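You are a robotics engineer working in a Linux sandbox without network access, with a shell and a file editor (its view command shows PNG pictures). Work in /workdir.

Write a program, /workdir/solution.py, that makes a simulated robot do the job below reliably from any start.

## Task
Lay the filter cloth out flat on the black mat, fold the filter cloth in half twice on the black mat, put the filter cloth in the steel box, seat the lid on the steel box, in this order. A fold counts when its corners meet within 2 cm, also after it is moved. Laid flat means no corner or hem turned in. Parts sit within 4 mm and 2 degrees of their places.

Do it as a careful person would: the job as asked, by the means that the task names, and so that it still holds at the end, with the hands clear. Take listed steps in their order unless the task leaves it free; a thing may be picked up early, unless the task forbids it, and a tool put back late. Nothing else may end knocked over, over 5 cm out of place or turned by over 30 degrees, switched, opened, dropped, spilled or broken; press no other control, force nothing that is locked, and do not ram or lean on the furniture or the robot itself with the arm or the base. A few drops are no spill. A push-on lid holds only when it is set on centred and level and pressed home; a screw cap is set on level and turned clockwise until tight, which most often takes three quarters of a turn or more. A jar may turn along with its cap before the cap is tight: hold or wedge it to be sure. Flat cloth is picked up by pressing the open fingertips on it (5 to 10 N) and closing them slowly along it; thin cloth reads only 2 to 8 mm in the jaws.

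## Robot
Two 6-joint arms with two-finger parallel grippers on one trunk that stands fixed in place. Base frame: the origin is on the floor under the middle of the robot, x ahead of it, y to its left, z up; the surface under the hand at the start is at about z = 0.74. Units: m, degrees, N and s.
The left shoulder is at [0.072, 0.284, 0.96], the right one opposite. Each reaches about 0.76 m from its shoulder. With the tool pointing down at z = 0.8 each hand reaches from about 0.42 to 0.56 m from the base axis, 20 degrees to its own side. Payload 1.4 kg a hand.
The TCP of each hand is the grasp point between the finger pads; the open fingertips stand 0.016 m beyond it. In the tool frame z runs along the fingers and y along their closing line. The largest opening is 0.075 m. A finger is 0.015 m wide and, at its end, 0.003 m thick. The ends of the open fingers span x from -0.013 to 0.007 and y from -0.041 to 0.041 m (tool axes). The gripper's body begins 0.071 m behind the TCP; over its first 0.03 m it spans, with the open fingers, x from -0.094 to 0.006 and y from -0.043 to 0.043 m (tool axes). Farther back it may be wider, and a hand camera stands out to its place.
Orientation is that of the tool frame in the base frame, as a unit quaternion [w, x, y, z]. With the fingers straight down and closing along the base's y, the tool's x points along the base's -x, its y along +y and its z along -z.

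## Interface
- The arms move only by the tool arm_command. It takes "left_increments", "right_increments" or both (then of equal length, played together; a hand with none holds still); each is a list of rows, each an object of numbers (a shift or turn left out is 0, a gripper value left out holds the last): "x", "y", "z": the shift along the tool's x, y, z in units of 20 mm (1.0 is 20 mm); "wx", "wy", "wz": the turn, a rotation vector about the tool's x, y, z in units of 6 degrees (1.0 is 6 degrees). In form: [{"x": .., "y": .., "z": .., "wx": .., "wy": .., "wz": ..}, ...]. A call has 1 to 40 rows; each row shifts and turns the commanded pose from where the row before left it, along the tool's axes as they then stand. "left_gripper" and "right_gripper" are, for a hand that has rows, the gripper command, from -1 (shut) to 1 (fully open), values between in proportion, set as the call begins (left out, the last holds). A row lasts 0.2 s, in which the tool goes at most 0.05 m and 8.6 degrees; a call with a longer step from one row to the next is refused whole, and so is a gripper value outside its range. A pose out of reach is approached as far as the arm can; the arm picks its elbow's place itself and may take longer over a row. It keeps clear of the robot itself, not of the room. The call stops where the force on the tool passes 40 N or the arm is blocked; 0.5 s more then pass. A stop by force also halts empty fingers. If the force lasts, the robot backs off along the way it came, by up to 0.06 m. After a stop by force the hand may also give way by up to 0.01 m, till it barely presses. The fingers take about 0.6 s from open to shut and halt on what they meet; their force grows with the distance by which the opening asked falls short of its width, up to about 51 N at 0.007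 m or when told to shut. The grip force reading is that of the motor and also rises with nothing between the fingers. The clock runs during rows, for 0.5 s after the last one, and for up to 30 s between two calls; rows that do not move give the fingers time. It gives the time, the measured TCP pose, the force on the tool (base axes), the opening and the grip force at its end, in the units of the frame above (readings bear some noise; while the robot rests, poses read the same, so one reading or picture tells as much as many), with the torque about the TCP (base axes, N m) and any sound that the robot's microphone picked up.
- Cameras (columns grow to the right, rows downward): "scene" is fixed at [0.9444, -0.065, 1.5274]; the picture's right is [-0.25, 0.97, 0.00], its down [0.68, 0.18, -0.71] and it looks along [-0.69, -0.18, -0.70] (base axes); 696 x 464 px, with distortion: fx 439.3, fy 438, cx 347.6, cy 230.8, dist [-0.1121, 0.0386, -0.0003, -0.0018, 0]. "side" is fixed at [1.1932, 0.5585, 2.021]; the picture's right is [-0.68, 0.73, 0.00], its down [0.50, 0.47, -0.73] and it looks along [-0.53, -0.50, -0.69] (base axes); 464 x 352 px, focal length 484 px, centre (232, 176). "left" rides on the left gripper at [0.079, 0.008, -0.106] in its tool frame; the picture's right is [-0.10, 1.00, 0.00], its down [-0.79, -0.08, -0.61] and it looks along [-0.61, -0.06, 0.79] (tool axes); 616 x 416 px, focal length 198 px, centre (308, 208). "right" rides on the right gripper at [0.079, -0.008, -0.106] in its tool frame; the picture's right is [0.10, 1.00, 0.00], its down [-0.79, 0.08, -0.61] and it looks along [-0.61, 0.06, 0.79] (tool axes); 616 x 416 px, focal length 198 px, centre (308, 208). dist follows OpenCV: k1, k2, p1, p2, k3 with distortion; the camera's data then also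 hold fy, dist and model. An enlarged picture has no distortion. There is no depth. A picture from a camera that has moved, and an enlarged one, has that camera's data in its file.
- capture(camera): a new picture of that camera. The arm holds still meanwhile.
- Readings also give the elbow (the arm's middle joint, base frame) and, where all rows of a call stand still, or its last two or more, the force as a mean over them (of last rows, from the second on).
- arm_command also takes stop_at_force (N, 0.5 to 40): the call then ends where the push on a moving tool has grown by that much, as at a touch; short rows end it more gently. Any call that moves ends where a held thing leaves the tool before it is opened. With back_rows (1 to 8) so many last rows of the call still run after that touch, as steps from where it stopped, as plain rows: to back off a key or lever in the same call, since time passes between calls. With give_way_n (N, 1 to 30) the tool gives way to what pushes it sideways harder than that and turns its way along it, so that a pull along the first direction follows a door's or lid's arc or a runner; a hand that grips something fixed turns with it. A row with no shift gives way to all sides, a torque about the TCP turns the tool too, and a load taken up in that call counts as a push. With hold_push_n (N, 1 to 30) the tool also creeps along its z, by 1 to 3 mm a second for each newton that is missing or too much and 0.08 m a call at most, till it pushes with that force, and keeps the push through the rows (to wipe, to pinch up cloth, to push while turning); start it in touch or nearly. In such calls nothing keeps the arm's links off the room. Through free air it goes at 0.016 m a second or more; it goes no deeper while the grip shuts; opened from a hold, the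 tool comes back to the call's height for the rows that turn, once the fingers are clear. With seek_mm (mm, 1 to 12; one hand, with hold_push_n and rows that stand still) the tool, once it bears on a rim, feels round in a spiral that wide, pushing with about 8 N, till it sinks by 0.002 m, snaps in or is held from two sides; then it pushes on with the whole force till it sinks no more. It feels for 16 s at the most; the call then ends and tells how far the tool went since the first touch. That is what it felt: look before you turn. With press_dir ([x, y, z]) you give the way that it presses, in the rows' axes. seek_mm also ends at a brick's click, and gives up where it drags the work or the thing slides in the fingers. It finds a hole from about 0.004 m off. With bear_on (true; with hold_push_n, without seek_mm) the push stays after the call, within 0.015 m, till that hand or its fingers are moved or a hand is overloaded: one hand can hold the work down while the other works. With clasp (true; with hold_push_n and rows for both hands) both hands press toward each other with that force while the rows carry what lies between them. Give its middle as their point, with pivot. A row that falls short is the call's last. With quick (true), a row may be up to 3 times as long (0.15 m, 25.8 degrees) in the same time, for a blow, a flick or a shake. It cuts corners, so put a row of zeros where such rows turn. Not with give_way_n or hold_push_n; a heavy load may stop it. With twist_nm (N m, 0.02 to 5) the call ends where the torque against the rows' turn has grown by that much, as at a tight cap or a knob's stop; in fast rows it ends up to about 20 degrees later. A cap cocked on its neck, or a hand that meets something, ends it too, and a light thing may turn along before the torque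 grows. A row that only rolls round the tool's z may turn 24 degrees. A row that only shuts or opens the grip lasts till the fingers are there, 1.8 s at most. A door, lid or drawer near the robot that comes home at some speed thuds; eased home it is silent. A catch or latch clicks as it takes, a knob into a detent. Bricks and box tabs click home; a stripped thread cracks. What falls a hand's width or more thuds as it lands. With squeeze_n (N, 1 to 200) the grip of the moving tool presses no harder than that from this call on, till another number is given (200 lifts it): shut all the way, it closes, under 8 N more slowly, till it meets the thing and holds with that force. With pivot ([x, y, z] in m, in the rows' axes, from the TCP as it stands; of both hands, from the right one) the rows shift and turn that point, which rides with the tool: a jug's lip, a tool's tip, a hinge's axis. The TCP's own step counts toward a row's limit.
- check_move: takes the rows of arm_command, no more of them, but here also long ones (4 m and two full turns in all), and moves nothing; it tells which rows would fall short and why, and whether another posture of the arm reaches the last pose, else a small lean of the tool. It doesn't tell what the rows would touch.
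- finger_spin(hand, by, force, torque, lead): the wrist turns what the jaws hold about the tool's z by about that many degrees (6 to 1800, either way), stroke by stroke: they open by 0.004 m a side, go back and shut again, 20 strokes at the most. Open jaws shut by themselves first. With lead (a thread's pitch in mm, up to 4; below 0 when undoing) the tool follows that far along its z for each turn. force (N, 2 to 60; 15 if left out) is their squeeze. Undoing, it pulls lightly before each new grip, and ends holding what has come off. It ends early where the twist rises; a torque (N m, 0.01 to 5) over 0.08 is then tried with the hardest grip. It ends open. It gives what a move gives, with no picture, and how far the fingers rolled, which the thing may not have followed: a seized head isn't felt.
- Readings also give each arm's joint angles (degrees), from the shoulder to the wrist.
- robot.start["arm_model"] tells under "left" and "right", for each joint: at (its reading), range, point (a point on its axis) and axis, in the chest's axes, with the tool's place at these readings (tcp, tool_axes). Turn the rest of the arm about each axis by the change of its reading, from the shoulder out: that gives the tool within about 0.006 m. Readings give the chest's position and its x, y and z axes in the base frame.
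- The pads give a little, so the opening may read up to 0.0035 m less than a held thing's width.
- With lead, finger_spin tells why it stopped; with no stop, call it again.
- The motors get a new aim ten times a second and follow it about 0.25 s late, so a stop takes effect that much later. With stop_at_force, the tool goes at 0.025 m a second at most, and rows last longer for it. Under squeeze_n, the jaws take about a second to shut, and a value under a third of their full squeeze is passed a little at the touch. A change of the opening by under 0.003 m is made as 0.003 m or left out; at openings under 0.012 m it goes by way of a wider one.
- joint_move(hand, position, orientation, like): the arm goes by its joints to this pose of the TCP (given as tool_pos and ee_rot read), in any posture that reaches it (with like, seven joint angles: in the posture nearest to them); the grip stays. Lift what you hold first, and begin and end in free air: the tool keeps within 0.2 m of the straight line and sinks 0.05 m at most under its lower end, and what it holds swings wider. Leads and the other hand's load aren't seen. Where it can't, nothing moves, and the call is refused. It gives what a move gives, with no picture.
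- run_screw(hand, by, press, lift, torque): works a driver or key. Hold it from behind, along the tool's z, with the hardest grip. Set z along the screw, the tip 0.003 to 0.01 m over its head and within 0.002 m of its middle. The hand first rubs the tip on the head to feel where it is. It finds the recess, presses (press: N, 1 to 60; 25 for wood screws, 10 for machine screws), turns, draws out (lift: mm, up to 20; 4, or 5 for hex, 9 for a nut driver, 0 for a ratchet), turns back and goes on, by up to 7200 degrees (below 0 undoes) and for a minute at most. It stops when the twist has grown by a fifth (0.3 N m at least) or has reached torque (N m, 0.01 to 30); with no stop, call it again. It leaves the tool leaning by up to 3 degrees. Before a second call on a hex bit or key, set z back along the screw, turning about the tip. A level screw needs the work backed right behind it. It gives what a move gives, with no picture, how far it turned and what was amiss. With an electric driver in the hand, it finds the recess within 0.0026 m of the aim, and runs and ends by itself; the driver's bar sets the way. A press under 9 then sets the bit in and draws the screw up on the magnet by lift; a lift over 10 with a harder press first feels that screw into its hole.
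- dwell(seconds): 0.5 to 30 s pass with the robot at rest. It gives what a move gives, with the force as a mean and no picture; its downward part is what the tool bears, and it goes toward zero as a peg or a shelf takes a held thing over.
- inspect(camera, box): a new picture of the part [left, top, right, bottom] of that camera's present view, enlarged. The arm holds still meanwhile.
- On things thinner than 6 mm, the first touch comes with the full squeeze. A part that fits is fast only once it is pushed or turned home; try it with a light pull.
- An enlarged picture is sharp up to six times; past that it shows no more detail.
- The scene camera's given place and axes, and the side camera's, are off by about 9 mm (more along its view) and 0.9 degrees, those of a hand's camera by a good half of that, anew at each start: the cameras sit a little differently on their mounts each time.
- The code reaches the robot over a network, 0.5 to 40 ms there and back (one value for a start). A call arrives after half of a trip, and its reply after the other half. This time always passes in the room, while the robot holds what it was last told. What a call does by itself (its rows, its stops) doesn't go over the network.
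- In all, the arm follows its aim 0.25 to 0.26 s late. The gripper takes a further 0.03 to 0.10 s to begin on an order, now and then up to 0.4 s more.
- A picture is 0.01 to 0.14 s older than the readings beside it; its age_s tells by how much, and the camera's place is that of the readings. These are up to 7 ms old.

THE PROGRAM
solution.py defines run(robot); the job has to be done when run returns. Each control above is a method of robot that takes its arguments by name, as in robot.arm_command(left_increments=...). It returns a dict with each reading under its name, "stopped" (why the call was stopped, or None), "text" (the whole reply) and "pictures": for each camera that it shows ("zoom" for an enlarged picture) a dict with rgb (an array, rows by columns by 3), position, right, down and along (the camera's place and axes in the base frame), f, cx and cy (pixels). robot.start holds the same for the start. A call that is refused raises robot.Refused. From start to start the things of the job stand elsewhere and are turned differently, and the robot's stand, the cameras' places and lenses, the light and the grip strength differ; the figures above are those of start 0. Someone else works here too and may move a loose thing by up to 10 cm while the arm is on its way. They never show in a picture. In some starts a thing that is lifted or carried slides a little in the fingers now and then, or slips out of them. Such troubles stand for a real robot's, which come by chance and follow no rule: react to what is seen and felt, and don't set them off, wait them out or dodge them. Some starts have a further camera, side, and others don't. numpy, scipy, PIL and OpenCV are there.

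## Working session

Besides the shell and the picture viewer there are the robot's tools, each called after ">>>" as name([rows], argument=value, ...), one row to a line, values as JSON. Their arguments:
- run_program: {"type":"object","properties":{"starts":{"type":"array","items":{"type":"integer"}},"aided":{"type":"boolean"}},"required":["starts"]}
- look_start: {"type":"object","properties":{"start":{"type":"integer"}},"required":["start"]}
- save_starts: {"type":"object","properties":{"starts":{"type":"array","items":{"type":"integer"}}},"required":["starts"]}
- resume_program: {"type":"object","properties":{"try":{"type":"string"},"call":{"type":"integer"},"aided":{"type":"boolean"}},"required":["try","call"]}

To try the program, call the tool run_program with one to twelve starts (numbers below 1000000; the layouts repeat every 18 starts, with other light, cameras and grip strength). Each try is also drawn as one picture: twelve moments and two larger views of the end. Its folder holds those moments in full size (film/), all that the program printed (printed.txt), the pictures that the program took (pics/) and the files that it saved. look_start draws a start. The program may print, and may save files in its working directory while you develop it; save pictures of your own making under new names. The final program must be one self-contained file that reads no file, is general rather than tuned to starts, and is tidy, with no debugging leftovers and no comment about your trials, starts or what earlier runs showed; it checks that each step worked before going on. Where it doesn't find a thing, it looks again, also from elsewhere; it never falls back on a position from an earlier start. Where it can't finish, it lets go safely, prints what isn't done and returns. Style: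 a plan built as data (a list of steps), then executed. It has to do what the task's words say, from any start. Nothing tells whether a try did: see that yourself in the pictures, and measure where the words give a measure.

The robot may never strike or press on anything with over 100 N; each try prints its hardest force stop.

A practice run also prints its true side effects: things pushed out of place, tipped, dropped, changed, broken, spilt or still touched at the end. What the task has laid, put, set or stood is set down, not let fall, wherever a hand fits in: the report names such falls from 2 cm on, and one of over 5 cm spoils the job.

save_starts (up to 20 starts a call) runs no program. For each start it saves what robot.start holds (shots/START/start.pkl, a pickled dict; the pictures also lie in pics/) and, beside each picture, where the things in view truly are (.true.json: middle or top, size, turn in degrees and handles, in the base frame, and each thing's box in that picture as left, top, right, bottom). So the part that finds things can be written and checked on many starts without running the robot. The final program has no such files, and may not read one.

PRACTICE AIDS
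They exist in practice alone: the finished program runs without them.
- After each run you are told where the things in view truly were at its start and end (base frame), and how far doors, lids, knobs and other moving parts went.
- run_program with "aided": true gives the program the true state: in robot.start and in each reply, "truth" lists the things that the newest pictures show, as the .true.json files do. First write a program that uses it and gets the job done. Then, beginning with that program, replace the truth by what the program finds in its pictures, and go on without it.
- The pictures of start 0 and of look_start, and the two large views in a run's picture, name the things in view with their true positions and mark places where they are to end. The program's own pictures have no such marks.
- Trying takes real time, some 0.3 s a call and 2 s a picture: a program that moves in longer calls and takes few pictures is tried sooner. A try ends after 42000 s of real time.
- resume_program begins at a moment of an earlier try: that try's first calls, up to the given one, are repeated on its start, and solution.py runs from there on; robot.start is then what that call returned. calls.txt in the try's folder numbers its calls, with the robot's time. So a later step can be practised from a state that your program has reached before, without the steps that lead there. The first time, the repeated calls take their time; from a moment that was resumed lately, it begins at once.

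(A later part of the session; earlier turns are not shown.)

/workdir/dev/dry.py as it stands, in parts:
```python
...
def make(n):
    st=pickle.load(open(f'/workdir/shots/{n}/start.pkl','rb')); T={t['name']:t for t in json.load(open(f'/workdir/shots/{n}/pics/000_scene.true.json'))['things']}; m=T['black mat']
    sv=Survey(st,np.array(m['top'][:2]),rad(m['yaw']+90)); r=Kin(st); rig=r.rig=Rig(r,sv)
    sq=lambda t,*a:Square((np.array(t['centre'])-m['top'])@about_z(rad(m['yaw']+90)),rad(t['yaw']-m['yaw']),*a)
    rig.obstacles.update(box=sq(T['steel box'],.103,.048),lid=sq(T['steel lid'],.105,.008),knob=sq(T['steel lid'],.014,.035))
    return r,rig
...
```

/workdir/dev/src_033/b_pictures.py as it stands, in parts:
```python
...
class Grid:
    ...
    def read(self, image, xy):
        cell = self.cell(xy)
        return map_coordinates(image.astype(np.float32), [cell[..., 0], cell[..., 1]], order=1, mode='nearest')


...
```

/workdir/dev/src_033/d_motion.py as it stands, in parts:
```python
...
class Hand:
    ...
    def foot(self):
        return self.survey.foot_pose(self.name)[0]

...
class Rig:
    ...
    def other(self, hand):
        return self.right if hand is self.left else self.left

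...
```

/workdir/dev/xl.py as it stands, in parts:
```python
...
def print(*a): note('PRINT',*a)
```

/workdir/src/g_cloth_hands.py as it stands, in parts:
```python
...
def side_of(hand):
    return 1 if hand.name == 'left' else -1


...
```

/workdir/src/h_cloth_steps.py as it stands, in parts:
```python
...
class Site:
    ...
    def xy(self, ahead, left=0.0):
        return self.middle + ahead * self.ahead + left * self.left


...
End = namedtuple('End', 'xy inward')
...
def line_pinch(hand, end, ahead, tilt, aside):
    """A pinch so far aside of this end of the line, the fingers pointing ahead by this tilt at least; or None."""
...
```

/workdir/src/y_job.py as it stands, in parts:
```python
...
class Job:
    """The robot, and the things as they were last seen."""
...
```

```bash
cd /workdir && cat src/f_cloth_vision.py src/i_box.py src/y_job.py src/z_run.py dev/xs.py dev/xc.py dev/build.py
```

```text
# ---------------------------------------------------------------- seeing the cloth

TABLE_GRID = Grid((-0.30, -0.47), (0.37, 0.50), 0.001)


def disc(radius):
    return cv2.getStructuringElement(cv2.MORPH_ELLIPSE, (2 * radius + 1,) * 2)


def largest_patch(mask):
    """The outline of the mask's largest patch as (row, column) cells, and the patch with its holes filled."""
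    outlines = cv2.findContours(np.uint8(mask), cv2.RETR_EXTERNAL, cv2.CHAIN_APPROX_NONE)[0]
    filled = np.zeros(mask.shape, np.uint8)
    if not outlines:
        return np.zeros((0, 2)), filled > 0
    outline = max(outlines, key=cv2.contourArea)
    return outline[:, 0, ::-1], cv2.drawContours(filled, [outline], 0, 1, -1) > 0


def table_pixels(view):
    """Where the view shows the table top or what lies on it."""
    rows, columns = view.rgb.shape[:2]
    pixels = np.stack(np.meshgrid(np.arange(2, columns, 4), np.arange(2, rows, 4)), -1)
    xy = view.on_plane(pixels)[..., :2]
    on_table = (xy @ SIDE_NORMALS[:, :2].T < TABLE_SIDES + [-0.005, 0.03, 0.03, 0]).all(-1)
    return cv2.resize(np.uint8(on_table), (columns, rows), interpolation=cv2.INTER_NEAREST) > 0


def cloth_pixels(view):
    """Where the view shows the cloth: bright, and of a hue that no blend of wood and grey has."""
    logs = np.log(cv2.GaussianBlur(view.rgb.astype(np.float32), (0, 0), 2.0) + 4)
    tint = logs[..., :2] - logs[..., 1:] - view.white
    hue, light = tint[..., 1] - 1.47 * tint[..., 0], view.logs[..., 1]
    usable = table_pixels(view) & (view.rgb[..., 2] < 246)
    plain = usable & (hue < 0.055)
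    if plain.sum() > 2000:
        hue = hue - np.median(hue[plain])
    hued = usable & (hue > 0.045) & (tint[..., 1] > 0.08) & ((view.rgb[..., 0] < 248) | (tint[..., 1] < 0.25))
    sure = cv2.erode(np.uint8(hued), disc(4)) > 0
    if sure.sum() < 30:
        return np.zeros(light.shape, bool)
    level = np.percentile(light[sure], 60)
    dark = plain & (light < level - 0.5) & view.grey() & ~view.hidden
    floor = np.median(light[dark]) + 0.2 if dark.sum() > 2000 else level - 0.7
    core = cv2.morphologyEx(np.uint8(hued & (light > floor)), cv2.MORPH_OPEN, disc(2))
    rim = ((cv2.dilate(core, disc(3)) > 0) & (light > np.maximum(cv2.dilate(light, disc(3)) - 0.42, floor))
           & (view.tint()[..., 0] < 0.14) & (tint[..., 1] > 0.09))
    mask = np.uint8(rim | (cv2.erode(core, disc(3)) > 0))
    return cv2.medianBlur(cv2.morphologyEx(mask, cv2.MORPH_CLOSE, disc(2)), 3) > 0


class Outline:
    """The cloth's outline on the mat's plane, as points a millimetre apart, counter-clockwise."""

    def __init__(self, mask):
        cells, self.mask = largest_patch(mask)
        self.area = self.mask.sum() * TABLE_GRID.step ** 2
        self.points = np.zeros((0, 2))
        if self.area > 5e-4:
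            xy = gaussian_filter1d(TABLE_GRID.place(cells), 1.0, axis=0, mode='wrap')
            xy = xy if cv2.contourArea(np.float32(xy), True) > 0 else xy[::-1]
            along = np.r_[0, np.cumsum(norm(np.diff(xy, axis=0), axis=1))]
            self.points = np.stack([np.interp(np.arange(0, along[-1], 0.001), along, c) for c in xy.T], 1)
            self.middle = TABLE_GRID.place(np.argwhere(self.mask).mean(0))

    def peaks(self, arm, widest):
        """Where the outline, taken at this scale, turns left most sharply."""
        if len(self.points) < 4 * arm:
            return []
        ahead, behind = (unit(np.roll(self.points, -k, 0) - self.points) for k in (arm, -arm))
        angles = np.arctan2((left_of(ahead) * behind).sum(1), (ahead * behind).sum(1)) % (2 * np.pi)
        return np.flatnonzero((angles == minimum_filter1d(angles, arm, mode='wrap')) & (angles < widest))

    def square_corner(self, index):
        """The corner that the sides round this point of the outline would make, were its tip not turned."""
        rough = Corner(np.roll(self.points, -index, 0), 36, 80, 0.03)
        return Corner(np.roll(self.points, -self.nearest(self.crossing(rough.xy, rough.inward)), 0), 27, 70, 0.02)

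    @cached_property
    def corners(self):
        """The pointed places of the outline, and the square corners whose tips stand up or are turned in."""
        pointed = [Corner(np.roll(self.points, -k, 0), 4, 32, 0.001) for k in self.peaks(22, rad(135))]
        cropped = [self.square_corner(k) for k in self.peaks(55, rad(122))]
        corners = []
        for corner in sorted(pointed + [c for c in cropped if c.doubt < 7 and c.blunt > 0.003], key=lambda c: c.doubt):
            if all(norm(corner.xy - other.xy) > 0.03 for other in corners):
                corners.append(corner)
        return corners

    def nearest(self, xy):
        return int(norm(self.points - xy, axis=1).argmin())

    def crossing(self, xy, along):
        """The place nearest to xy where the outline crosses the line through it."""
        aside = np.abs((self.points - xy) @ left_of(along))
        return self.points[(norm(self.points - xy, axis=1) + 10 * aside).argmin()]

    def bulge(self, start, end, skip=0.0):
        """How far the outline strays from the straight line between two of its places, the shorter way round."""
        first, last = sorted((self.nearest(start), self.nearest(end)))
        arc = min(self.points[first:last + 1], np.vstack([self.points[last:], self.points[:first + 1]]), key=len)
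        middle = np.minimum(norm(arc - start, axis=1), norm(arc - end, axis=1)) >= skip
        return np.abs((arc[middle] - start) @ left_of(unit(end - start))).max(initial=0)

    def quad(self, ahead):
        """The outline's corners near-left, far-left, far-right and near-right, taking it for a rectangle."""
        if len(self.points) < 300:
            raise Failed('the cloth is not in view')
        ahead = direction(heading(ahead) + wrap(rad(cv2.minAreaRect(np.float32(self.points))[2]) - heading(ahead), np.pi / 2))
        return [self.square_corner((self.points @ (a * ahead + b * left_of(ahead))).argmax())
                for a, b in ((-1, 1), (1, 1), (1, -1), (-1, -1))]


class Corner:
    """A corner of an outline that starts there: where its sides meet, how much of its tip is missing, how sure it is."""

    def __init__(self, points, first, last, missing):
        sides, anchors, wobble = [], [], 0
        for stretch in (points[first:last], points[-first:-last:-1]):
            anchor, way = stretch.mean(0), np.linalg.svd(stretch - stretch.mean(0))[2][0]
            wobble = max(wobble, np.abs((stretch - anchor) @ left_of(way)).max())
            sides.append(way * np.sign(way @ (stretch[-1] - stretch[0])))
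            anchors.append(anchor)
        steps = np.linalg.lstsq(np.transpose([sides[0], -sides[1]]), anchors[1] - anchors[0], rcond=None)[0]
        crossing = anchors[0] + steps[0] * sides[0]
        self.inward = unit(sides[0] + sides[1])
        self.blunt = max(((np.vstack([points[:last], points[-last:]]) - crossing) @ self.inward).min(), 0)
        self.xy = crossing if self.blunt < missing + 0.003 else points[0]
        self.handle = self.xy + max((points[0] - self.xy) @ self.inward - 0.012, 0) * self.inward
        self.angle = np.arccos(np.clip(sides[0] @ sides[1], -1, 1))
        self.doubt = (((self.angle - np.pi / 2) / rad(12)) ** 2 + (max(self.blunt - missing, 0) / 0.0015) ** 2
                      + (wobble / 0.0015) ** 2 + missing / 0.01)


def cloth_outline(views):
    """The outline of what some view shows as cloth and no view shows as bare."""
    cloth, bare = False, False
    for view in views:
        pixels, light = cloth_pixels(view), view.logs[..., 1]
        pale = ~pixels & ~view.wood() & (light > (np.median(light[pixels]) - 0.3 if pixels.any() else np.inf))
        unknown = view.hidden | (cv2.dilate(cv2.erode(np.uint8(pale), disc(2)), disc(4)) > 0)
        shown = np.uint8(TABLE_GRID.draw(view, pixels, MAT_Z + 0.001) > 0.5)
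        filled = largest_patch(cv2.morphologyEx(shown, cv2.MORPH_CLOSE, disc(9)))[1]
        cloth, bare = cloth | filled, bare | (TABLE_GRID.draw(view, ~unknown, MAT_Z + 0.001) > 0.9) & ~filled
    return Outline(cv2.morphologyEx(np.uint8(cloth & ~bare), cv2.MORPH_OPEN, disc(1)))


def printed_line(views, xy, along, stretch, height, reach):
    """The point abreast of xy on the line that is printed along this stretch from it; None if none shows."""
    across = np.arange(-reach - 0.006, reach + 0.006, 0.0005)
    spots = xy + np.linspace(*stretch, 17)[:, None, None] * along + across[:, None] * left_of(along)
    offsets = []
    for view in views:
        pixels = view.project(np.dstack([spots, np.full(spots.shape[:2], MAT_Z + height)]))
        if view.inside(pixels).all() and not view.sample(np.uint8(view.hidden), pixels).any():
            blue = gaussian_filter1d(view.sample(view.logs[..., 2] - view.logs[..., 0], pixels).mean(0), 2)
            dip = np.minimum(blue[:-24], blue[24:]) - blue[12:-12]
            offsets += [across[12 + dip.argmax()]] if dip.max() > 0.012 else []
    return xy + np.median(offsets) * left_of(along) if offsets else None


# ---------------------------------------------------------------- into the box

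BOX_LIFTING = ((0.008, 0.03, 5), (0.03, 0.06, 10))
BOX_HANGING = ((0.1, 0.14, 30), (0.16, 0.235, 40), (0.16, 0.27, 20))
BOX_TRAILING = ((0.165, 0.27), (0.15, 0.2), (0.07, 0.135), (0.02, 0.07), (0, 0.025))


def box_cloth(job):
    """Scoop up the four loose corners together, hang the cloth by them, and trail it along the box's diagonal."""
    rig, box, hand = job.rig, job.box, job.rig.right
    corner = job.cloth.quad(job.site.ahead)[0 if job.hem_side > 0 else 3]
    options = [scoop for scoop in scoop_options(hand, corner, 4, (0,), (0,)) if direction(scoop.facing) @ job.site.ahead > 0]
    for scoop in options:
        scoop.step *= STEEPER[job.tries[box_cloth] % 3]
    if not options or not take(rig, options[:1], 0.02):
        raise Failed('the folded cloth cannot be taken')
    scoop = options[0]
    if not rig.line({hand: scoop.lifting(BOX_LIFTING)}, speed=0.1) or left_behind(rig, scoop):
        lay_back(rig, [scoop])
        raise Failed('a layer was left behind')
    yaw = wrap(box.yaw + np.pi / 4 - heading(scoop.bisector), np.pi / 2)
    way = -direction(heading(scoop.bisector) + yaw)
    route = scoop.lifting(BOX_HANGING)
    for back, height in BOX_TRAILING:
        route.append(hand.reach(at(stage_target(box, scoop) + (0.076 - back) * way, height),
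                                tipped(way, rad(20)) @ about_z(yaw) @ scoop.axes, route[-1], np.r_[left_of(way), 0]))
    for part in (slice(0, 4), slice(4, None)):
        if not rig.line({hand: route[part]}, speed=0.14) or hand.width < HOLDING:
            raise Failed('the cloth was lost on the way')
        stage_fold(part.start, [scoop])
    let_go(rig, [hand], 0.022)


def boxed(job):
    """Whether the cloth shows in the box's opening, and nowhere outside it."""
    grid = Grid(job.box.middle - 0.2, job.box.middle + 0.2, 0.002)
    beyond = job.box.outside(grid.xy)
    shown = [grid.draw(view, cloth_pixels(view) & ~view.hidden, MAT_Z + BOX_RIM) > 0.5 for view in job.views]
    inside, outside = ([(cloth & part).sum() * grid.step ** 2 for cloth in shown] for part in (beyond < 0, beyond > 0.005))
    note('boxed', np.array(inside) * 10, np.array(outside) * 10)
    return max(inside) > 0.008 and sorted(outside)[-2] < 0.0004


# ---------------------------------------------------------------- the job

TIME_LIMIT = 1800
MAT_FOCUS, STEEL_FOCUS = np.array([-0.02, 0.04]), np.array([0.05, -0.3])
VANTAGES = np.array([[0.0, -0.12], [0.05, -0.3], [0.2, -0.2], [-0.1, -0.35]])


class Job:
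    """The robot, and the things as they were last seen."""

    def __init__(self, rig):
        self.rig, self.site, self.tries = rig, choose_site(rig), Counter()
        self.cloth = self.tips = self.box = self.lid = self.carried = None
        self.views, self.shunned, self.tucked = [], [], []
        self.lays = self.misses = self.hem_side = self.limp_side = 0

    def track(self, views):
        """Follow the lid and the box in these views, search for them where they have moved, and keep clear of them."""
        lid, box = self.lid, self.box
        self.lid = lid = lid and lid.half and fit_lid(views, lid) or find_lid(views) or lid
        if lid and lid.height < BOX_RIM:
            self.box = box = box and fit_box(hide(views, lid), box) or find_box(views, lid) or box
        if lid and box:
            self.rig.obstacles.update(box=Square(box.middle, box.yaw, BOX_HALF + 0.0015, BOX_RIM),
                                      lid=Square(lid.middle, lid.yaw, LID_HALF, lid.height),
                                      knob=Square(lid.middle, 0.0, KNOB_RADIUS, lid.height + KNOB_TOP))
            stage_things(self)

    def look(self, focus):
        """Stand back, and see the things with all cameras, closely round the focus."""
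        rig = self.rig
        rig.travel({hand: watch_pose(hand, focus) for hand in rig.hands})
        hands = [rig.look(hand.name) for hand in rig.hands]
        steel = rig.fixed_views([at(STEEL_FOCUS)], 0.28)
        self.views = hands + (steel if focus is STEEL_FOCUS else rig.fixed_views([at(focus)], 0.25))
        self.cloth, self.tips = cloth_outline(self.views), None
        stage(f'area {self.cloth.area:.4f}')
        self.track(steel + hands)


def steel_found(job):
    return job.box is not None and job.lid is not None


def find_steel(job):
    """Look closely for the box and the lid, each time from elsewhere."""
    rig, place = job.rig, VANTAGES[job.tries[find_steel] % len(VANTAGES)]
    rig.travel({hand: watch_pose(hand, place) for hand in rig.hands})
    job.track(rig.close_views(rig.hands, [at(STEEL_FOCUS)], 0.28))


Step = namedtuple('Step', 'name act check focus tries fall_back')
PLAN = (
    Step('find the box and the lid', find_steel, steel_found, np.array([-0.06, 0.2]), 5, 0),
    Step('make room for the cloth', park_lid, lid_aside, np.array([-0.06, 0.2]), 4, 0),
    Step('spread the cloth out', spread_cloth, lies_open, MAT_FOCUS, 40, 0),
    Step('lay its corners flat', flatten_tips, lies_flat, MAT_FOCUS, 24, 1),
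    Step('fold the cloth in half', fold_once, folded_once, MAT_FOCUS, 10, 2),
    Step('fold the cloth in half again', fold_again, folded_twice, MAT_FOCUS, 12, 3),
    Step('put the cloth in the box', box_cloth, boxed, STEEL_FOCUS, 10, 4),
    Step('seat the lid on the box', seat_lid, seated, STEEL_FOCUS, 8, 0),
)


def free_hands(job):
    """Set down whatever the hands still hold."""
    rig, carried, job.carried = job.rig, job.carried, None
    if carried and carried.hand.opening == 0 and carried.held():
        with suppress(Failed):
            carried.set_down(rig, parking_place(job))
    if carried and carried.hand.opening == 0:
        leave_knob(rig)
    put_down(rig)


def execute(job, plan):
    """Try each step until its check holds, going back where earlier work has come undone; the steps left."""
    done = 0
    while done < len(plan):
        step = plan[done]
        if step.check(job):
            done += 1
        elif step.fall_back and not plan[done - 1].check(job):
            done -= step.fall_back
        elif job.tries[step.act] >= step.tries or job.rig.time > TIME_LIMIT:
            break
        else:
            job.tries[step.act] += 1
            note('####', step.name, job.tries[step.act])
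            focus = step.focus
            try:
                step.act(job)
            except (Failed, job.rig.robot.Refused) as trouble:
                print(f'{step.name}: {trouble}')
                focus = MAT_FOCUS if step.fall_back else focus
            free_hands(job)
            job.look(focus)
    return plan[done:]


def run(robot):
    left = PLAN
    try:
        rig = Rig(robot, start_survey(robot))
        learn_arms(rig)
        left = execute(Job(rig), PLAN)
    except (Failed, robot.Refused) as trouble:
        print(trouble)
    print('Not done: ' + '; '.join(step.name for step in left) if left else 'Done.')
REC=[]; RNG=[np.random.default_rng(0)]
def stage_fold(tag,scoops):
    rig=SPY[0].rig; snap(rig,tag,np.mean([s.hand.tip for s in scoops],0)*[1,1,0]+[0,0,MAT_Z+.03],.2,[s.hand for s in scoops])
def vary(s,**k):
    for a,v in k.items(): setattr(s,a,v[RNG[0].integers(len(v))] if isinstance(v,tuple) else v)
    s.aim_at(s.xy); return s
def stage_scoop(tag,scoops):
    spy=SPY[0]
    for s in scoops:
        if isinstance(s,LinePinch): continue
        if tag=='down':
            s.rec=dict(kind=getattr(s,'name',type(s).__name__),hand=s.hand.name,**{k:getattr(s,k) for k in 'xy bisector inward layers opening step lead slide press narrowest tilt facing swing middle pinch'.split()}); REC.append(s.rec); spy.extra=REC
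        d=s.rec[tag]=dict(pose=s.hand.pose(),w=s.hand.width,F=s.hand.force.copy(),q=s.hand.q.copy(),n=spy.n)
        if tag!='ready' and (s.layers>1 or tag!='shut'):
            spy.inspect(camera=s.hand.name,box=[218,120,398,242]); d['pic']=spy.n
            if spy.truth: d['C']=to_mat(spy,fresh_truth('filter cloth')['own_corners'])
            if tag in('held','high') and 'C' in d:
                t,A=d['pose']; k=np.argsort(norm(d['C']-t,axis=1))[:s.layers]; r=s.rec
                note(f"   {tag} {r['kind']} {s.hand.name[0]} sw{np.degrees(s.swing):.0f} op{s.opening*1e3:.0f} st{s.step*1e3:.1f} ld{s.lead*1e3:.0f} sl{s.slide} | w{s.hand.width*1e4:.0f} z{(t[2]-MAT_Z)*1e3:.0f} pinch {(s.pinch-s.xy)@s.inward*1e3:.0f} tool",(d['C'][k]-t)@A)
def caught(s):
    d=s.rec.get('high') or s.rec['held']; t,A=d['pose']; k=np.argsort(norm(d['C']-t,axis=1))[:s.layers]; L=(d['C'][k]-t)@A
    return (d['C'][k][:,2]>t[2]-.006).all() and (np.abs(L[:,1])<.007).all()
def undo(rig,scoops):
    home={s:s.pinch-((s.pinch-s.xy)@s.inward-.015)*s.inward for s in scoops}
    rig.line({s.hand:[s.pose(.004,home[s],1)] for s in scoops},speed=.06)
    rig.grip({s.hand:.016 for s in scoops})
    rig.line({s.hand:[s.pose(.005,home[s]-.024*s.inward),s.pose(.04,home[s]-.024*s.inward)] for s in scoops},speed=.08)
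def flat_truth(job):
    t=fresh_truth('filter cloth'); C=to_mat(SPY[0],t['own_corners']); D=np.sort([norm(C[i]-C[j]) for i in range(4) for j in range(i)])
    note('flaw',float(flaw(job.cloth,job.site)))
    return t['lies_open']>=.97 and D[0]>.3 and job.cloth.quad(job.site.ahead) is not None
def attempt(job,name,act,focus,look=True):
    note('####',name,1); ok=True
    try: act(job)
    except (Failed,job.rig.robot.Refused) as e: print(f'{name}: {e}'); ok=False
    if look or not ok: free_hands(job); job.look(focus)
    return ok
def corners_now():
    return to_mat(SPY[0],fresh_truth('filter cloth')['own_corners'])-[0,0,MAT_Z]
def snap(rig,tag,point,margin=.12,hands=()):
    n=SPY[0].n+1; rig.fixed_views([point],margin)
    for h in hands: rig.glance(h)
    C=corners_now(); note('  snap',tag,f'pic{n}',C,'D',np.sort([norm(C[i]-C[j]) for i in range(4) for j in range(i)]),'tips',*[h.tip-[0,0,MAT_Z] for h in rig.hands],'w',[round(h.width*1e4) for h in rig.hands])
def resumed_job(spy,rig,focus=MAT_FOCUS):
    job=Job(rig); job.box=true_square(spy,'steel box',BOX_HALF,BOX_RIM); job.lid=true_lid(); job.lid.half=LID_HALF; job.lid.height=max(job.lid.height,.008)
    hands=[rig.look(h.name) for h in rig.hands]; steel=rig.fixed_views([at(STEEL_FOCUS)],0.28)
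    job.views=hands+rig.fixed_views([at(focus)],.25); job.cloth=cloth_outline(job.views); job.track(steel+hands)
    return job
# build.py exp.py [run_dir call]...  -> dev solution ; build.py final -> final solution
import sys,glob,pickle,base64,zlib
src=''.join(open(f).read() for f in sorted(glob.glob('/workdir/src/[a-y]_*.py')))
if sys.argv[1]=='final':
    out=''.join(l for l in (src+open('/workdir/src/z_run.py').read()).splitlines(True) if not l.lstrip().startswith(('note(','stage(','stage_')))
else:
    res=None
    if len(sys.argv)>2:
        R=[]
        for run,n in zip(sys.argv[2::2],map(int,sys.argv[3::2])):
            D=pickle.load(open(f'/workdir/runs/{run}/log.pkl','rb'))
            st={k:v for k,v in D['start'].items() if k not in('pictures','text')}; T={t['name']:t for t in st.get('truth') or []}
            for e in D['log']:
                if e['n']<=n: st.update({k:v for k,v in e['reply'].items() if k not in('pictures','text')}); T.update({t['name']:t for t in e['reply'].get('truth') or []})
            st['truth']=list(T.values())
            if 'mat' not in st: st['mat']=next((t for t in D['start'].get('truth',[]) if t['name']=='black mat'),None)
            R.append((n,D['states'][n],st))
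        res=base64.b64encode(zlib.compress(pickle.dumps(R))).decode()
    out=src+open('/workdir/dev/harness.py').read()+f'RESUME={res!r}\n'+open('/workdir/dev/xl.py').read()+open('/workdir/dev/xc.py').read()+open('/workdir/dev/xs.py').read()+open(sys.argv[1]).read()
compile(out,'s','exec');open('/workdir/solution.py','w').write(out)
```

```bash
cd /workdir && cat dev/dry.py; cat dev/load.py; ls dev | head -150 | tr '\n' ' '
```

```text
# dry.py layout.. : kinematic dry run of the cloth steps with scripted outlines
exec(open('/workdir/dev/load.py').read())
VERB='-v' in sys.argv
def note(*a):
    if VERB or a[0] in('  limp','fold plan','box plan','knob tilt','folded'): print('   ',*a)
def stage(*a): pass
stage_lid=stage_box=stage_things=stage_fold=stage_scoop=stage_variant=stage
exec([l for l in open('/workdir/dev/xl.py') if l.startswith('VARIANT')][0])
_hl=open('/workdir/src/h_cloth_steps.py').read().replace('if norm(left.tip - right.tip) < span + 0.018:','if norm(left.tip - right.tip) > 0.29:'); exec(compile(_hl,'h','exec'))
def left_behind(*a): return False
def stage_target(b,s): return b.middle
class Kin:
    Refused=RuntimeError
    def __init__(s,start):
        s.start=start; s.t=0; s.least=.008; s.q={h:rad(np.array(start[h+'_joint angles'])[[0,1,3,4,5,6]]-[0,0,0,0,90,0])*JOINT_SIGNS[h] for h in HANDS}; s.c={h:q.copy() for h,q in s.q.items()}; s.w=dict.fromkeys(HANDS,.075); s.rig=None; s.worst={}
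    def reply(s):
        r=dict(stopped=None,text='',time_s=s.t)
        for h in HANDS:
            r[h+'_joint angles']=np.insert(np.degrees(s.q[h]*JOINT_SIGNS[h])+[0,0,0,0,90,0],2,0); r[h+'_grip_width']=s.w[h]; r[h+'_wrist_force']=np.zeros(3)
        return r
    def arm_command(s,**k):
        n=len(k.get('left_increments') or k['right_increments']); assert 0<n<=40; s.t+=.2*n+.5
        import inspect; who='/'.join([f.function for f in inspect.stack(0) if f.function not in('arm_command','command','play','line','<module>')][:2])
        for i in range(n):
            for h in HANDS:
                if h+'_increments' in k:
                    row=k[h+'_increments'][i]; tcp,A=chain(s.c[h])[3:]; d=.02*np.array([row[a] for a in 'xyz']); w=rad(6)*np.array([row[a] for a in('wx','wy','wz')]); assert norm(d)<=.05 and norm(w)<=rad(8.6)
                    s.c[h]=solve_chain(tcp+A@d,A@turn(w)); st=stiction(s.q[h]); s.q[h]=np.clip(s.q[h],s.c[h]-st,s.c[h]+st)
            if min(x.pose(s.q[x.name])[0][2] for x in s.rig.hands)<MAT_Z-.004: continue
            B=[x.balls(s.q[x.name]) for x in s.rig.hands]
            for key,v in [('arms',gap_between(*B))]+[('crowd'+x.name[0],-x.crowding(s.q[x.name]).max()) for x in s.rig.hands]+[(nm,min(t.gaps(b).min() for b in B)) for nm,t in s.rig.obstacles.items()]: s.worst[key]=min(s.worst.get(key,(9,'')),(v,who+(f' {[int(s.rig.obstacles[key].gaps(b).argmin()) for b in B]}' if key in s.rig.obstacles else f' {s.rig.hands[key[-1]=="r"].crowding(s.q[HANDS[key[-1]=="r"]]).argmax()}' if key[0]=='c' else '')+f' {np.degrees(s.q[HANDS[key!="crowdl"]]).round()}'))
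        for h in HANDS:
            if h+'_gripper' in k: s.w[h]=max((k[h+'_gripper']+1)/2*.075,s.least)
        return s.reply()
    def dwell(s,seconds): s.t+=seconds; return s.reply()
    def report(s,tag): print(f'  {tag} t={s.t:.0f}',{k:(round(float(v)*1e3),w) for k,(v,w) in s.worst.items() if v<(-.004 if k[0]=='c' else .03 if k=='arms' else .012)}); s.worst={}
def poly(P):
    m=np.zeros(TABLE_GRID.xy.shape[:2],np.uint8); cv2.fillPoly(m,[np.int32(TABLE_GRID.cell(np.array(P))[:,::-1]*16)],1,shift=4); return Outline(m)
NOW=[None]
def cloth_outline(v): return NOW[0]
Rig.look=Rig.zoom=Rig.glance=lambda s,*a:None
def printed_line(views,xy,*a): return xy
Rig.fixed_views=lambda s,*a:[]
def make(n):
    st=pickle.load(open(f'/workdir/shots/{n}/start.pkl','rb')); T={t['name']:t for t in json.load(open(f'/workdir/shots/{n}/pics/000_scene.true.json'))['things']}; m=T['black mat']
    sv=Survey(st,np.array(m['top'][:2]),rad(m['yaw']+90)); r=Kin(st); rig=r.rig=Rig(r,sv)
    sq=lambda t,*a:Square((np.array(t['centre'])-m['top'])@about_z(rad(m['yaw']+90)),rad(t['yaw']-m['yaw']),*a)
    rig.obstacles.update(box=sq(T['steel box'],.103,.048),lid=sq(T['steel lid'],.105,.008),knob=sq(T['steel lid'],.014,.035))
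    return r,rig
def rect(site,a,b,c,d): return poly([site.xy(a,c),site.xy(b,c),site.xy(b,d),site.xy(a,d)])
Rig.close_views=lambda s,*a:[]
def fit_lid(v,l): return l
def fit_box(v,b): return b
def hide(v,l): return v
def rim_shows(*a): return False
Rig.look=Rig.zoom=Rig.glance=lambda s,*a:None
def _look(s,focus):
    s.rig.travel({hand: watch_pose(hand, focus) for hand in s.rig.hands}); s.cloth=NOW[0]; s.track([])
Job.look=_look
if __name__=='__main__':
  for n in [int(a) for a in sys.argv[1:] if a[0]!='-']:
    r,rig=make(n); job=Job(rig); site=job.site; h=.159; print(n,site.middle); t0=time.time(); job.box,job.lid=rig.obstacles['box'],rig.obstacles['lid']
    def go(f,o,tag,focus=MAT_FOCUS):
        if o is not None: job.cloth=NOW[0]=o
        try: f(job)
        except Failed as e: print('  FAILED',e)
        free_hands(job); job.look(focus); r.report(tag)
    job.look(MAT_FOCUS); r.report('start')
    if not lid_aside(job):
        r.least=.031; go(park_lid,None,'park'); job.lid=parking_place(job); job.look(MAT_FOCUS); r.least=.008; print('  aside',lid_aside(job))
    if '-s' in sys.argv:
      go(spread_cloth,poly([(-.07,.26),(-.2,.37),(-.08,.45),(.02,.36)]),'trail')
      job.misses=3; go(spread_cloth,poly(job.box.middle+np.array([(-.07,.07),(-.07,-.07),(.07,-.07),(.07,.07)])),'anywhere')
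      for tag,o in (('tri',poly([(-.13,.28),(-.13,-.15),(.09,.07)])),('sq',rect(site,-h,h,-h,h))): go(spread_cloth,o,tag)
    if '-m' in sys.argv:
      for a,b in ((-1,1),(1,1),(1,-1),(-1,-1)):
        r.least=.0019; P=[site.xy(h*x,h*y) for x,y in ((-1,1),(1,1),(1,-1),(-1,-1))]; k=((-1,1),(1,1),(1,-1),(-1,-1)).index((a,b)); P=P[k:]+P[:k]
        go(lambda job:straighten_tip(job,job.cloth.quad(site.ahead)[k]),poly([P[0]+.02*unit(P[1]-P[0])]+P[1:]+[P[0]+.02*unit(P[3]-P[0])]),f'mend{k}'); r.least=.008
    job.limp_side=1 if '-L' in sys.argv else -1 if '-R' in sys.argv else 0
    go(fold_once,rect(site,-h,h,-h,h),'fold1'); c=folding_place(job)-[CLOTH_SIDE/2,0]
    go(fold_again,poly(c+np.array([(0,-.081),(.324,-.081),(.324,.081),(0,.081)])),'fold2')
    go(box_cloth,poly(c+np.array([(0,-.081),(.16,-.081),(.16,.081),(0,.081)])),'box',STEEL_FOCUS)
    if '-l' in sys.argv:
      r.least=.031; go(seat_lid,None,'lid',STEEL_FOCUS); job.lid=Square(job.box.middle,job.box.yaw,LID_HALF,LID_ON_BOX); job.look(STEEL_FOCUS); print('  seated',seated(job)); r.report('check'); go(seat_lid,None,'relid',STEEL_FOCUS)
    print('  cpu',round(time.time()-t0))
import sys,pickle,json,time,glob
for f in sorted(glob.glob('/workdir/src/[a-y]_*.py')): exec(compile(open(f).read(),f,'exec'))
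np.set_printoptions(precision=3,suppress=True,linewidth=200)
class Log:
    """views of a logged run"""
    def __init__(s,name):
        s.D=pickle.load(open(f'/workdir/runs/{name}/log.pkl','rb')); s.log=s.D['log']; s.by={e['n']:e for e in s.log}
    def survey(s,n):
        k=min(k for k in s.D['states'] if k>=n); sv=Survey.__new__(Survey); sv.__dict__.update(pickle.loads(s.D['states'][k]['survey'])); sv.fixed={k:{**v,'rgb':np.zeros(v['rgb'],np.uint8)} for k,v in getattr(sv,'fixed',{}).items()}; return sv
    def pics(s): return [(e['n'],e['name'],e['args']['camera']) for e in s.log if e['name'] in('capture','inspect')]
    def view(s,n,register=True):
        e=s.by[n]; cam=e['args']['camera']; p=dict(next(iter(e['reply']['pictures'].values())))
        p['rgb']=cv2.imdecode(np.frombuffer(p['rgb'],np.uint8),1)[:,:,::-1]
        sv=s.survey(n); v=sv.view(cam,p)
        if cam in HANDS and register:
            if e['name']=='capture': v.registered=sv.register(v)
            else:
                m=max(k for k,nm,c in s.pics() if k<n and nm=='capture' and c==cam); w=s.view(m); v.place,v.axes=w.place,w.axes
        v.hidden=s.rig(n,sv).hidden(v)
        return v
    def rig(s,n,sv=None):
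        st=dict(s.D['start'])
        for e in s.log:
            if e['n']<=n: st.update({k:v for k,v in e['reply'].items() if k.startswith(('left_','right_'))})
        r=type('R',(),dict(start=st)); return Rig(r,sv or s.survey(n))
    def looks(s):
        'groups of pictures taken without a move between'
        out=[];cur=[]
        for e in s.log:
            if e['name'] in('capture','inspect'): cur.append(e['n'])
            elif cur: out.append(cur);cur=[]
        return out+([cur] if cur else [])
    def rounds(s):
        return [ns for ns in s.looks() if s.by[ns[0]]['name']=='inspect' and s.by[ns[-1]]['name']=='capture' and len(ns)>=3]
    def corners(s,ns):
        T=next((t for t in map(s.truth,ns) if t),None); return None if T is None else s.to_mat(T['own_corners'])
    def truth(s,n,name='filter cloth'):
        T=s.by[n]['reply'].get('truth') or []; return next((t for t in T if t['name']==name),None)
    def to_mat(s,p):
        m=s.D['extra']['mat'] if s.D.get('extra') else next(t for t in s.D['start']['truth'] if t['name']=='black mat')
        return (np.array(p,float)-[m['top'][0],m['top'][1],0])@about_z(rad(m['yaw']+90))
def sheet(ims,cols,out='/workdir/dev/t.png',w=None):
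    if w: ims=[cv2.resize(i,(w,int(round(w*i.shape[0]/i.shape[1]))),interpolation=cv2.INTER_AREA) for i in ims]
    H=max(i.shape[0] for i in ims); W=max(i.shape[1] for i in ims)
    ims=[np.pad(i,((0,H-i.shape[0]),(0,W-i.shape[1]),(0,0))) for i in ims]
    while len(ims)%cols: ims.append(np.zeros_like(ims[0]))
    cv2.imwrite(out,np.vstack([np.hstack(ims[k:k+cols]) for k in range(0,len(ims),cols)])[:,:,::-1])
def top(v,o=None,C=None,low=(-.26,-.24),high=(.24,.46),cs=True):
    g=TABLE_GRID; im=np.ascontiguousarray(g.draw(v,v.rgb,MAT_Z+.001).astype(np.uint8))
    P=lambda p:tuple(int(round(k)) for k in g.cell(p)[::-1])
    if o is not None and len(o.points):
        cv2.polylines(im,[np.int32(np.round(g.cell(o.points)[:,::-1]))],True,(0,255,0),1)
        for c in (o.corners if cs else []):
            cv2.line(im,P(c.xy),P(c.xy+.02*c.inward),(0,255,255),1); cv2.putText(im,f'{c.doubt:.0f}',P(c.xy-.015*c.inward),0,.45,(255,255,0) if c.doubt<4 else (0,200,255))
    if C is not None:
        for i,p in enumerate(C): cv2.circle(im,P(p),4,(255,0,0),1)
    a,b=g.cell(low).astype(int),g.cell(high).astype(int)
    return np.ascontiguousarray(im[a[0]:b[0],a[1]:b[1]])
an1.py an10.py an11.py an12.py an13.py an14.py an15.py an16.py an17.py an18.py an19.py an2.py an20.py an21.py an22.py an23.py an24.py an25.py an26.py an27.py an28.py an29.py an3.py an30.py an31.py an32.py an33.py an34.py an35.py an36.py an37.py an38.py an4.py an40.py an41.py an42.py an43.py an44.py an45.py an46.py an47.py an48.py an49.py an5.py an50.py an51.py an52.py an53.py an54.py an55.py an56.py an57.py an58.py an59.py an6.py an60.py an61.py an62.py an63.py an64.py an65.py an66.py an67.py an68.py an69.py an7.py an8.py an9.py base0.py build.py caldata.pkl calls.py calres.pkl cond.py dry.py dry15.py dry16.py dry18.py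 dry19.py dry20.py ed.py fake.py harness.py k1.py k2.py k3.py k4.py k5.py k6.py k7.py kin.py last.sh lay.py limits.pkl load.py m_scene0.png m_scene1.png m_scene2.png mean_left.png mean_right.png mont.py open_a.pkl open_b.pkl open_c.pkl p1.py p2.py p3.py pl.py pl2.py pn.py q1.py q2.py q3.py q4.py q5.py q6.py sh.py sh2.py sol_030.py solution_x17.py src_026 src_029 src_030 src_032 src_033 src_corner_folds src_hang_f2 t.png t1.png t2.png tile.py tk.py tk2.py vis0.py x1.py x10.py x11.py x12.py x13.py x14.py x15.py x16.py x17.py x18.py x19.py x2.py x20.py x3.py x4.py x5.py 
```

```bash
cd /workdir && cat dev/xl.py dev/harness.py; cat > dev/f1feas.py <<'E'
import sys
args=sys.argv[1:]; sys.argv=['x']
src=open('/workdir/dev/dry.py').read().split("if __name__")[0]; exec(src)
for n in range(1,18):
    r,rig=make(n); job=Job(rig); site=job.site; h=.159; job.box,job.lid=rig.obstacles['box'],rig.obstacles['lid']
    out=[]
    for dy in (-.03,-.015,0,.015):
      for dx in (0,):
        near,far=End(site.xy(-h+dx,dy),site.ahead),End(site.xy(h+dx,dy),-site.ahead)
        s=''
        for hand in rig.hands:
            way=side_of(hand)*site.left
            g=[line_pinch(rig.other(hand),near,site.ahead,6,-.005*way),line_pinch(hand,far,site.ahead,36,.001*way)]
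            s+=f" {hand.name[0]}:"+'/'.join('--' if x is None else f'{np.degrees(x.tilt):2.0f}' for x in g)
        out.append(s)
    print(n,site.middle,rig.left.foot[:2],' |'.join(out))
E
python3 dev/f1feas.py
```

```text
LIDS=np.array([[0.263, -0.644], [0.659, -0.388], [0.683, -0.403], [0.705, -0.352], [0.706, -0.343], [0.647, -0.348], [0.618, -0.231], [0.623, -0.29], [0.678, -0.251], [0.73, -0.211], [0.639, -0.254], [0.581, -0.254], [0.667, -0.355], [0.643, -0.302], [0.608, -0.395], [0.644, -0.39], [0.686, -0.363], [0.642, -0.254]])
def layout(spy):
    t=spy.thing('steel lid'); return int(norm(LIDS-t['centre'][:2],axis=1).argmin())
def last_truth(spy,name):
    return next((t for e in spy.log[::-1] for t in e['reply'].get('truth') or [] if t['name']==name),None) or next(t for t in spy.start['truth'] if t['name']==name)
def true_square(spy,name,half=.103,height=.048):
    t=last_truth(spy,name); return Square(to_mat(spy,t['centre']),rad(t['yaw']-spy.mat['yaw']),half,height)
VARIANT=dict(wide=.03,long=.035,fill=.8,swing=0)
def fresh_truth(name):
    spy=SPY[0]
    for cam in (None,'scene','left','right'):
        if cam: spy.capture(camera=cam)
        for e in spy.log[::-1]:
            if e['name'] not in('capture','inspect'): break
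            t=next((t for t in e['reply'].get('truth') or [] if t['name']==name),None)
            if t: return t
    return last_truth(spy,name)
def dq(s,T): return 'None' if s is None else f'{((s.middle-T.middle)*1e3).round(1)} {np.degrees(wrap(s.yaw-T.yaw,np.pi/2)):.1f}d z{(s.height-T.height)*1e3:.1f} sl{np.degrees(s.slope).round(1)}'
def true_lid():
    spy=SPY[0]; t=fresh_truth('steel lid'); s=Square(to_mat(spy,t['centre']),rad(t['yaw']-spy.mat['yaw']),.105,t['centre'][2]-.801+.0515); s.t=t; return s
def stage_lid(tag,a,b=None,aim=None):
    spy=SPY[0]
    if not spy.truth: return note('  ',tag,a.middle,None if b is None else dq(b,a))
    T=true_lid(); B=true_square(spy,'steel box'); B.height=.0515
    note('  ',tag,'| true-box',dq(T,B).split(' sl')[0],'tilt',T.t['tilt'],'| thought',dq(a,T),*(['| aim',aim-B.middle,'box',B.middle] if aim is not None else ['| seen',dq(b,T)]))
def stage_box(tag,b):
    if SPY[0].truth: note('  ',tag,dq(b,true_square(SPY[0],'steel box')))
    else: note('  ',tag,b and b.middle)
def stage_things(job):
    spy=SPY[0]
    if not spy.truth: return note('   things',job.lid.middle,job.lid.height,job.box.middle)
    L=true_lid(); B=true_square(spy,'steel box')
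    if max(norm(job.lid.middle-L.middle),norm(job.box.middle-B.middle),abs(job.lid.height-L.height))>.003 or not job.lid.half: note('   THINGS lid',dq(job.lid,L),job.lid.half,'box',dq(job.box,B))
def print(*a): note('PRINT',*a)


# ================= dev harness
import pickle, time, base64, zlib, builtins
np.set_printoptions(precision=3, suppress=True, linewidth=200)
def pack(sv):
    d = dict(sv.__dict__); d['fixed'] = {k: {**v, 'rgb': v['rgb'].shape} for k, v in d['fixed'].items()}
    return pickle.dumps(d)
def unpack(b):
    sv = Survey.__new__(Survey); sv.__dict__.update(pickle.loads(b))
    sv.fixed = {k: {**v, 'rgb': np.zeros(v['rgb'], np.uint8)} for k, v in sv.fixed.items()}
    return sv
class Spy:
    def __init__(s, robot, n=0):
        s.robot, s.start, s.Refused, s.n, s.log, s.rig, s.extra, s.truth, s.t = robot, robot.start, robot.Refused, n, [], None, None, robot.start.get('truth'), 0
        s.states = {}
    def __getattr__(s, name):
        f = getattr(s.robot, name)
        def g(**k):
            if s.rig is not None:
                s.states[s.n] = dict(survey=pack(s.rig.survey), hands=[dict(aim=s.aims[i], goal=h.goal, load=s.loads[i], opening=h.opening) for i, h in enumerate(s.rig.hands)])
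            r = f(**k); s.n += 1; s.t = r.get('time_s', s.t)
            if s.rig is not None: s.aims = [h.aim.copy() for h in s.rig.hands]; s.loads = [h.load.copy() for h in s.rig.hands]
            if r.get('truth'): s.truth = r['truth']
            s.log.append(dict(n=s.n, name=name, args=k, reply=dict(r), x=None if s.rig is None else s.rig.survey.x.copy(), aims=getattr(s, 'aims', None)))
            if name == 'arm_command':
                odd = [l for l in r['text'].split('\n') if not l.startswith(('left_', 'right_', 'chest', 'time_s', 'truth', 'stops so far')) and 'joints allow' not in l]
                if odd: note('!!', ' '.join(odd)[:130])
            return r
        return g
    def attach(s, rig):
        s.rig = rig; s.aims = [h.aim.copy() for h in rig.hands]; s.loads = [h.load.copy() for h in rig.hands]
    def thing(s, name):
        return next((t for t in s.truth if t['name'] == name), None)
    def save(s):
        if s.rig is not None:
            s.states[s.n] = dict(survey=pack(s.rig.survey), hands=[dict(aim=h.aim, goal=h.goal, load=h.load, opening=h.opening) for h in s.rig.hands])
        for e in s.log:
            for p in e['reply'].get('pictures', {}).values():
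                if not isinstance(p['rgb'], bytes): p['rgb'] = cv2.imencode('.jpg', p['rgb'][:, :, ::-1], [cv2.IMWRITE_JPEG_QUALITY, 97, cv2.IMWRITE_JPEG_SAMPLING_FACTOR, cv2.IMWRITE_JPEG_SAMPLING_FACTOR_444])[1].tobytes()
        pickle.dump(dict(log=s.log, states=s.states, start=s.start, extra=dict(mat=s.mat, more=s.extra)), open('log.pkl', 'wb'))
def dev_rig(robot):
    if RESUME is None:
        spy = Spy(robot); survey = start_survey(spy); rig = Rig(spy, survey); spy.attach(rig)
        spy.mat = spy.thing('black mat') if spy.truth else None
        return spy, rig, False
    R = pickle.loads(zlib.decompress(base64.b64decode(RESUME)))
    def off(r): return abs(r[2]['time_s'] - robot.start.get('time_s', r[2]['time_s'])) + norm(np.subtract(r[2]['right_tool_pos'], robot.start.get('right_tool_pos', r[2]['right_tool_pos'])))
    n, st, start = min(R, key=off)
    spy = Spy(robot, n); survey = unpack(st['survey'])
    spy.start = {**start, **{k: v for k, v in robot.start.items()}, 'truth': start['truth']}; spy.mat = start.get('mat'); spy.truth = start['truth']
    rig = Rig(spy, survey)
    for h, d in zip(rig.hands, st['hands']): h.__dict__.update(d)
    spy.attach(rig)
    return spy, rig, True
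def to_mat(spy, p):
    m = spy.mat; p = np.array(p, float)
    return (p - [m['top'][0], m['top'][1], 0]) @ about_z(rad(m['yaw'] + 90))
SPY = []
def note(*a):
    with open('notes.txt', 'a') as f: builtins.print(f'[{SPY[0].n} {SPY[0].t:.0f}s]' if SPY else '', *[(x * 1e3).round().astype(int).tolist() if isinstance(x, np.ndarray) else f'{x:.3f}' if isinstance(x, float) else x for x in a], file=f)
def say(spy, *a): note(*a)
def stage(tag, scoops=None, margin=None):
    spy = SPY[0]; rig = spy.rig; n0 = spy.n
    if scoops:
        if margin: rig.fixed_views([s.hand.tip for s in scoops], margin)
        elif spy.truth: [spy.inspect(camera=s.hand.name,box=[238,140,378,234]) for s in scoops]
    T = next((t for e in spy.log[::-1][:(spy.n - n0 if scoops else 7)] for t in e['reply'].get('truth') or [] if t['name'] == 'filter cloth'), None)
    if T is None: return note('==', tag, *[f'w{s.hand.width * 1e4:.0f}' for s in scoops or []])
    C = to_mat(spy, T['own_corners'])
    if not scoops: return note('==', tag, 'open', T['lies_open'], 'top', T['top_z'], C - [0, 0, MAT_Z], 'D', np.sort([norm(C[i] - C[j]) for i in range(4) for j in range(i)]))
    if margin:
        a, b = [s.hand.tip for s in scoops]; u = unit(np.r_[(a - b)[:2], 0]); F = np.array([np.cross(u, UP), u, UP]).T; m = (a + b) / 2
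        L = (C - [m[0], m[1], MAT_Z]) @ F
        return note('  ', tag, 'tips z', np.array([a[2], b[2]]) - MAT_Z, 'span', norm(a - b), 'w', [round(s.hand.width * 1e4) for s in scoops], 'corners(fwd,left,z)', L[np.lexsort((L[:, 0], L[:, 1] < 0))], 'D', np.sort([norm(C[i] - C[j]) for i in range(4) for j in range(i)]))
    out = []
    for s in scoops:
        t, A = s.hand.pose(); k = np.argsort(norm(C - t, axis=1))[:s.layers]
        out += [f'{s.hand.name[0]} w{s.hand.width * 1e4:.0f} z{(t[2] - MAT_Z) * 1e3:.0f} pinch {(s.pinch - s.xy) @ s.inward * 1e3:.0f} tool', (C[k] - t) @ A]
    note('  ', tag, *out)
def run(robot):
    spy, rig, resumed = dev_rig(robot); SPY[:] = [spy]
    try: experiment(spy, rig, resumed)
    except Exception:
        import traceback; note(traceback.format_exc())
    spy.save()
1 [0.034 0.025] [-0.37  0.37]  l: 6/-- r: 6/36 | l: 6/-- r: 6/36 | l: 6/-- r: 6/36 | l: 6/40 r: 6/36
2 [-0.046  0.025] [-0.47  0.37]  l: 6/-- r: 6/36 | l: 6/-- r: 6/36 | l: 6/-- r: 6/36 | l: 6/-- r: 6/36
3 [-0.046  0.025] [-0.47  0.37]  l: 6/-- r: 6/36 | l: 6/-- r: 6/36 | l: 6/-- r: 6/36 | l: 6/-- r: 6/36
4 [-0.046  0.025] [-0.47  0.37]  l: 6/-- r: 6/36 | l: 6/-- r: 6/36 | l: 6/-- r: 6/36 | l: 6/-- r: 6/36
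5 [-0.016  0.025] [-0.42  0.32]  l: 6/40 r: 6/36 | l: 6/38 r: 6/36 | l: 6/36 r: 6/36 | l: 6/36 r: 6/38
6 [0.034 0.025] [-0.37  0.27]  l: 6/36 r: 6/40 | l: 6/36 r: 6/42 | l: 6/36 r: 6/-- | l: 6/36 r: 6/--
7 [0.034 0.025] [-0.37  0.27]  l: 6/36 r: 6/40 | l: 6/36 r: 6/42 | l: 6/36 r: 6/-- | l: 6/36 r: 6/--
8 [-0.016  0.025] [-0.42  0.27]  l: 6/36 r: 6/40 | l: 6/36 r: 6/42 | l: 6/36 r: 6/-- | l: 6/36 r: 6/--
9 [-0.046  0.025] [-0.47  0.27]  l: 6/36 r: 6/-- | l: 6/36 r: 6/-- | l: 6/36 r: 6/-- | l: 6/36 r: 6/--
10 [0.034 0.025] [-0.37  0.27]  l: 6/36 r: 6/40 | l: 6/36 r: 6/42 | l: 6/36 r: 6/-- | l: 6/36 r: 6/--
11 [0.034 0.025] [-0.37  0.32]  l: 6/40 r: 6/36 | l: 6/38 r: 6/36 | l: 6/36 r: 6/36 | l: 6/36 r: 6/38
12 [-0.016  0.025] [-0.42  0.32]  l: 6/40 r: 6/36 | l: 6/38 r: 6/36 | l: 6/36 r: 6/36 | l: 6/36 r: 6/38
13 [-0.016  0.025] [-0.42  0.32]  l: 6/40 r: 6/36 | l: 6/38 r: 6/36 | l: 6/36 r: 6/36 | l: 6/36 r: 6/38
14 [0.034 0.025] [-0.37  0.37]  l: 6/-- r: 6/36 | l: 6/-- r: 6/36 | l: 6/-- r: 6/36 | l: 6/40 r: 6/36
15 [-0.016  0.025] [-0.42  0.37]  l: 6/-- r: 6/36 | l: 6/-- r: 6/36 | l: 6/-- r: 6/36 | l: 6/40 r: 6/36
16 [-0.046  0.025] [-0.47  0.37]  l: 6/-- r: 6/36 | l: 6/-- r: 6/36 | l: 6/-- r: 6/36 | l: 6/-- r: 6/36
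17 [-0.016  0.025] [-0.42  0.27]  l: 6/36 r: 6/40 | l: 6/36 r: 6/42 | l: 6/36 r: 6/-- | l: 6/36 r: 6/--
```

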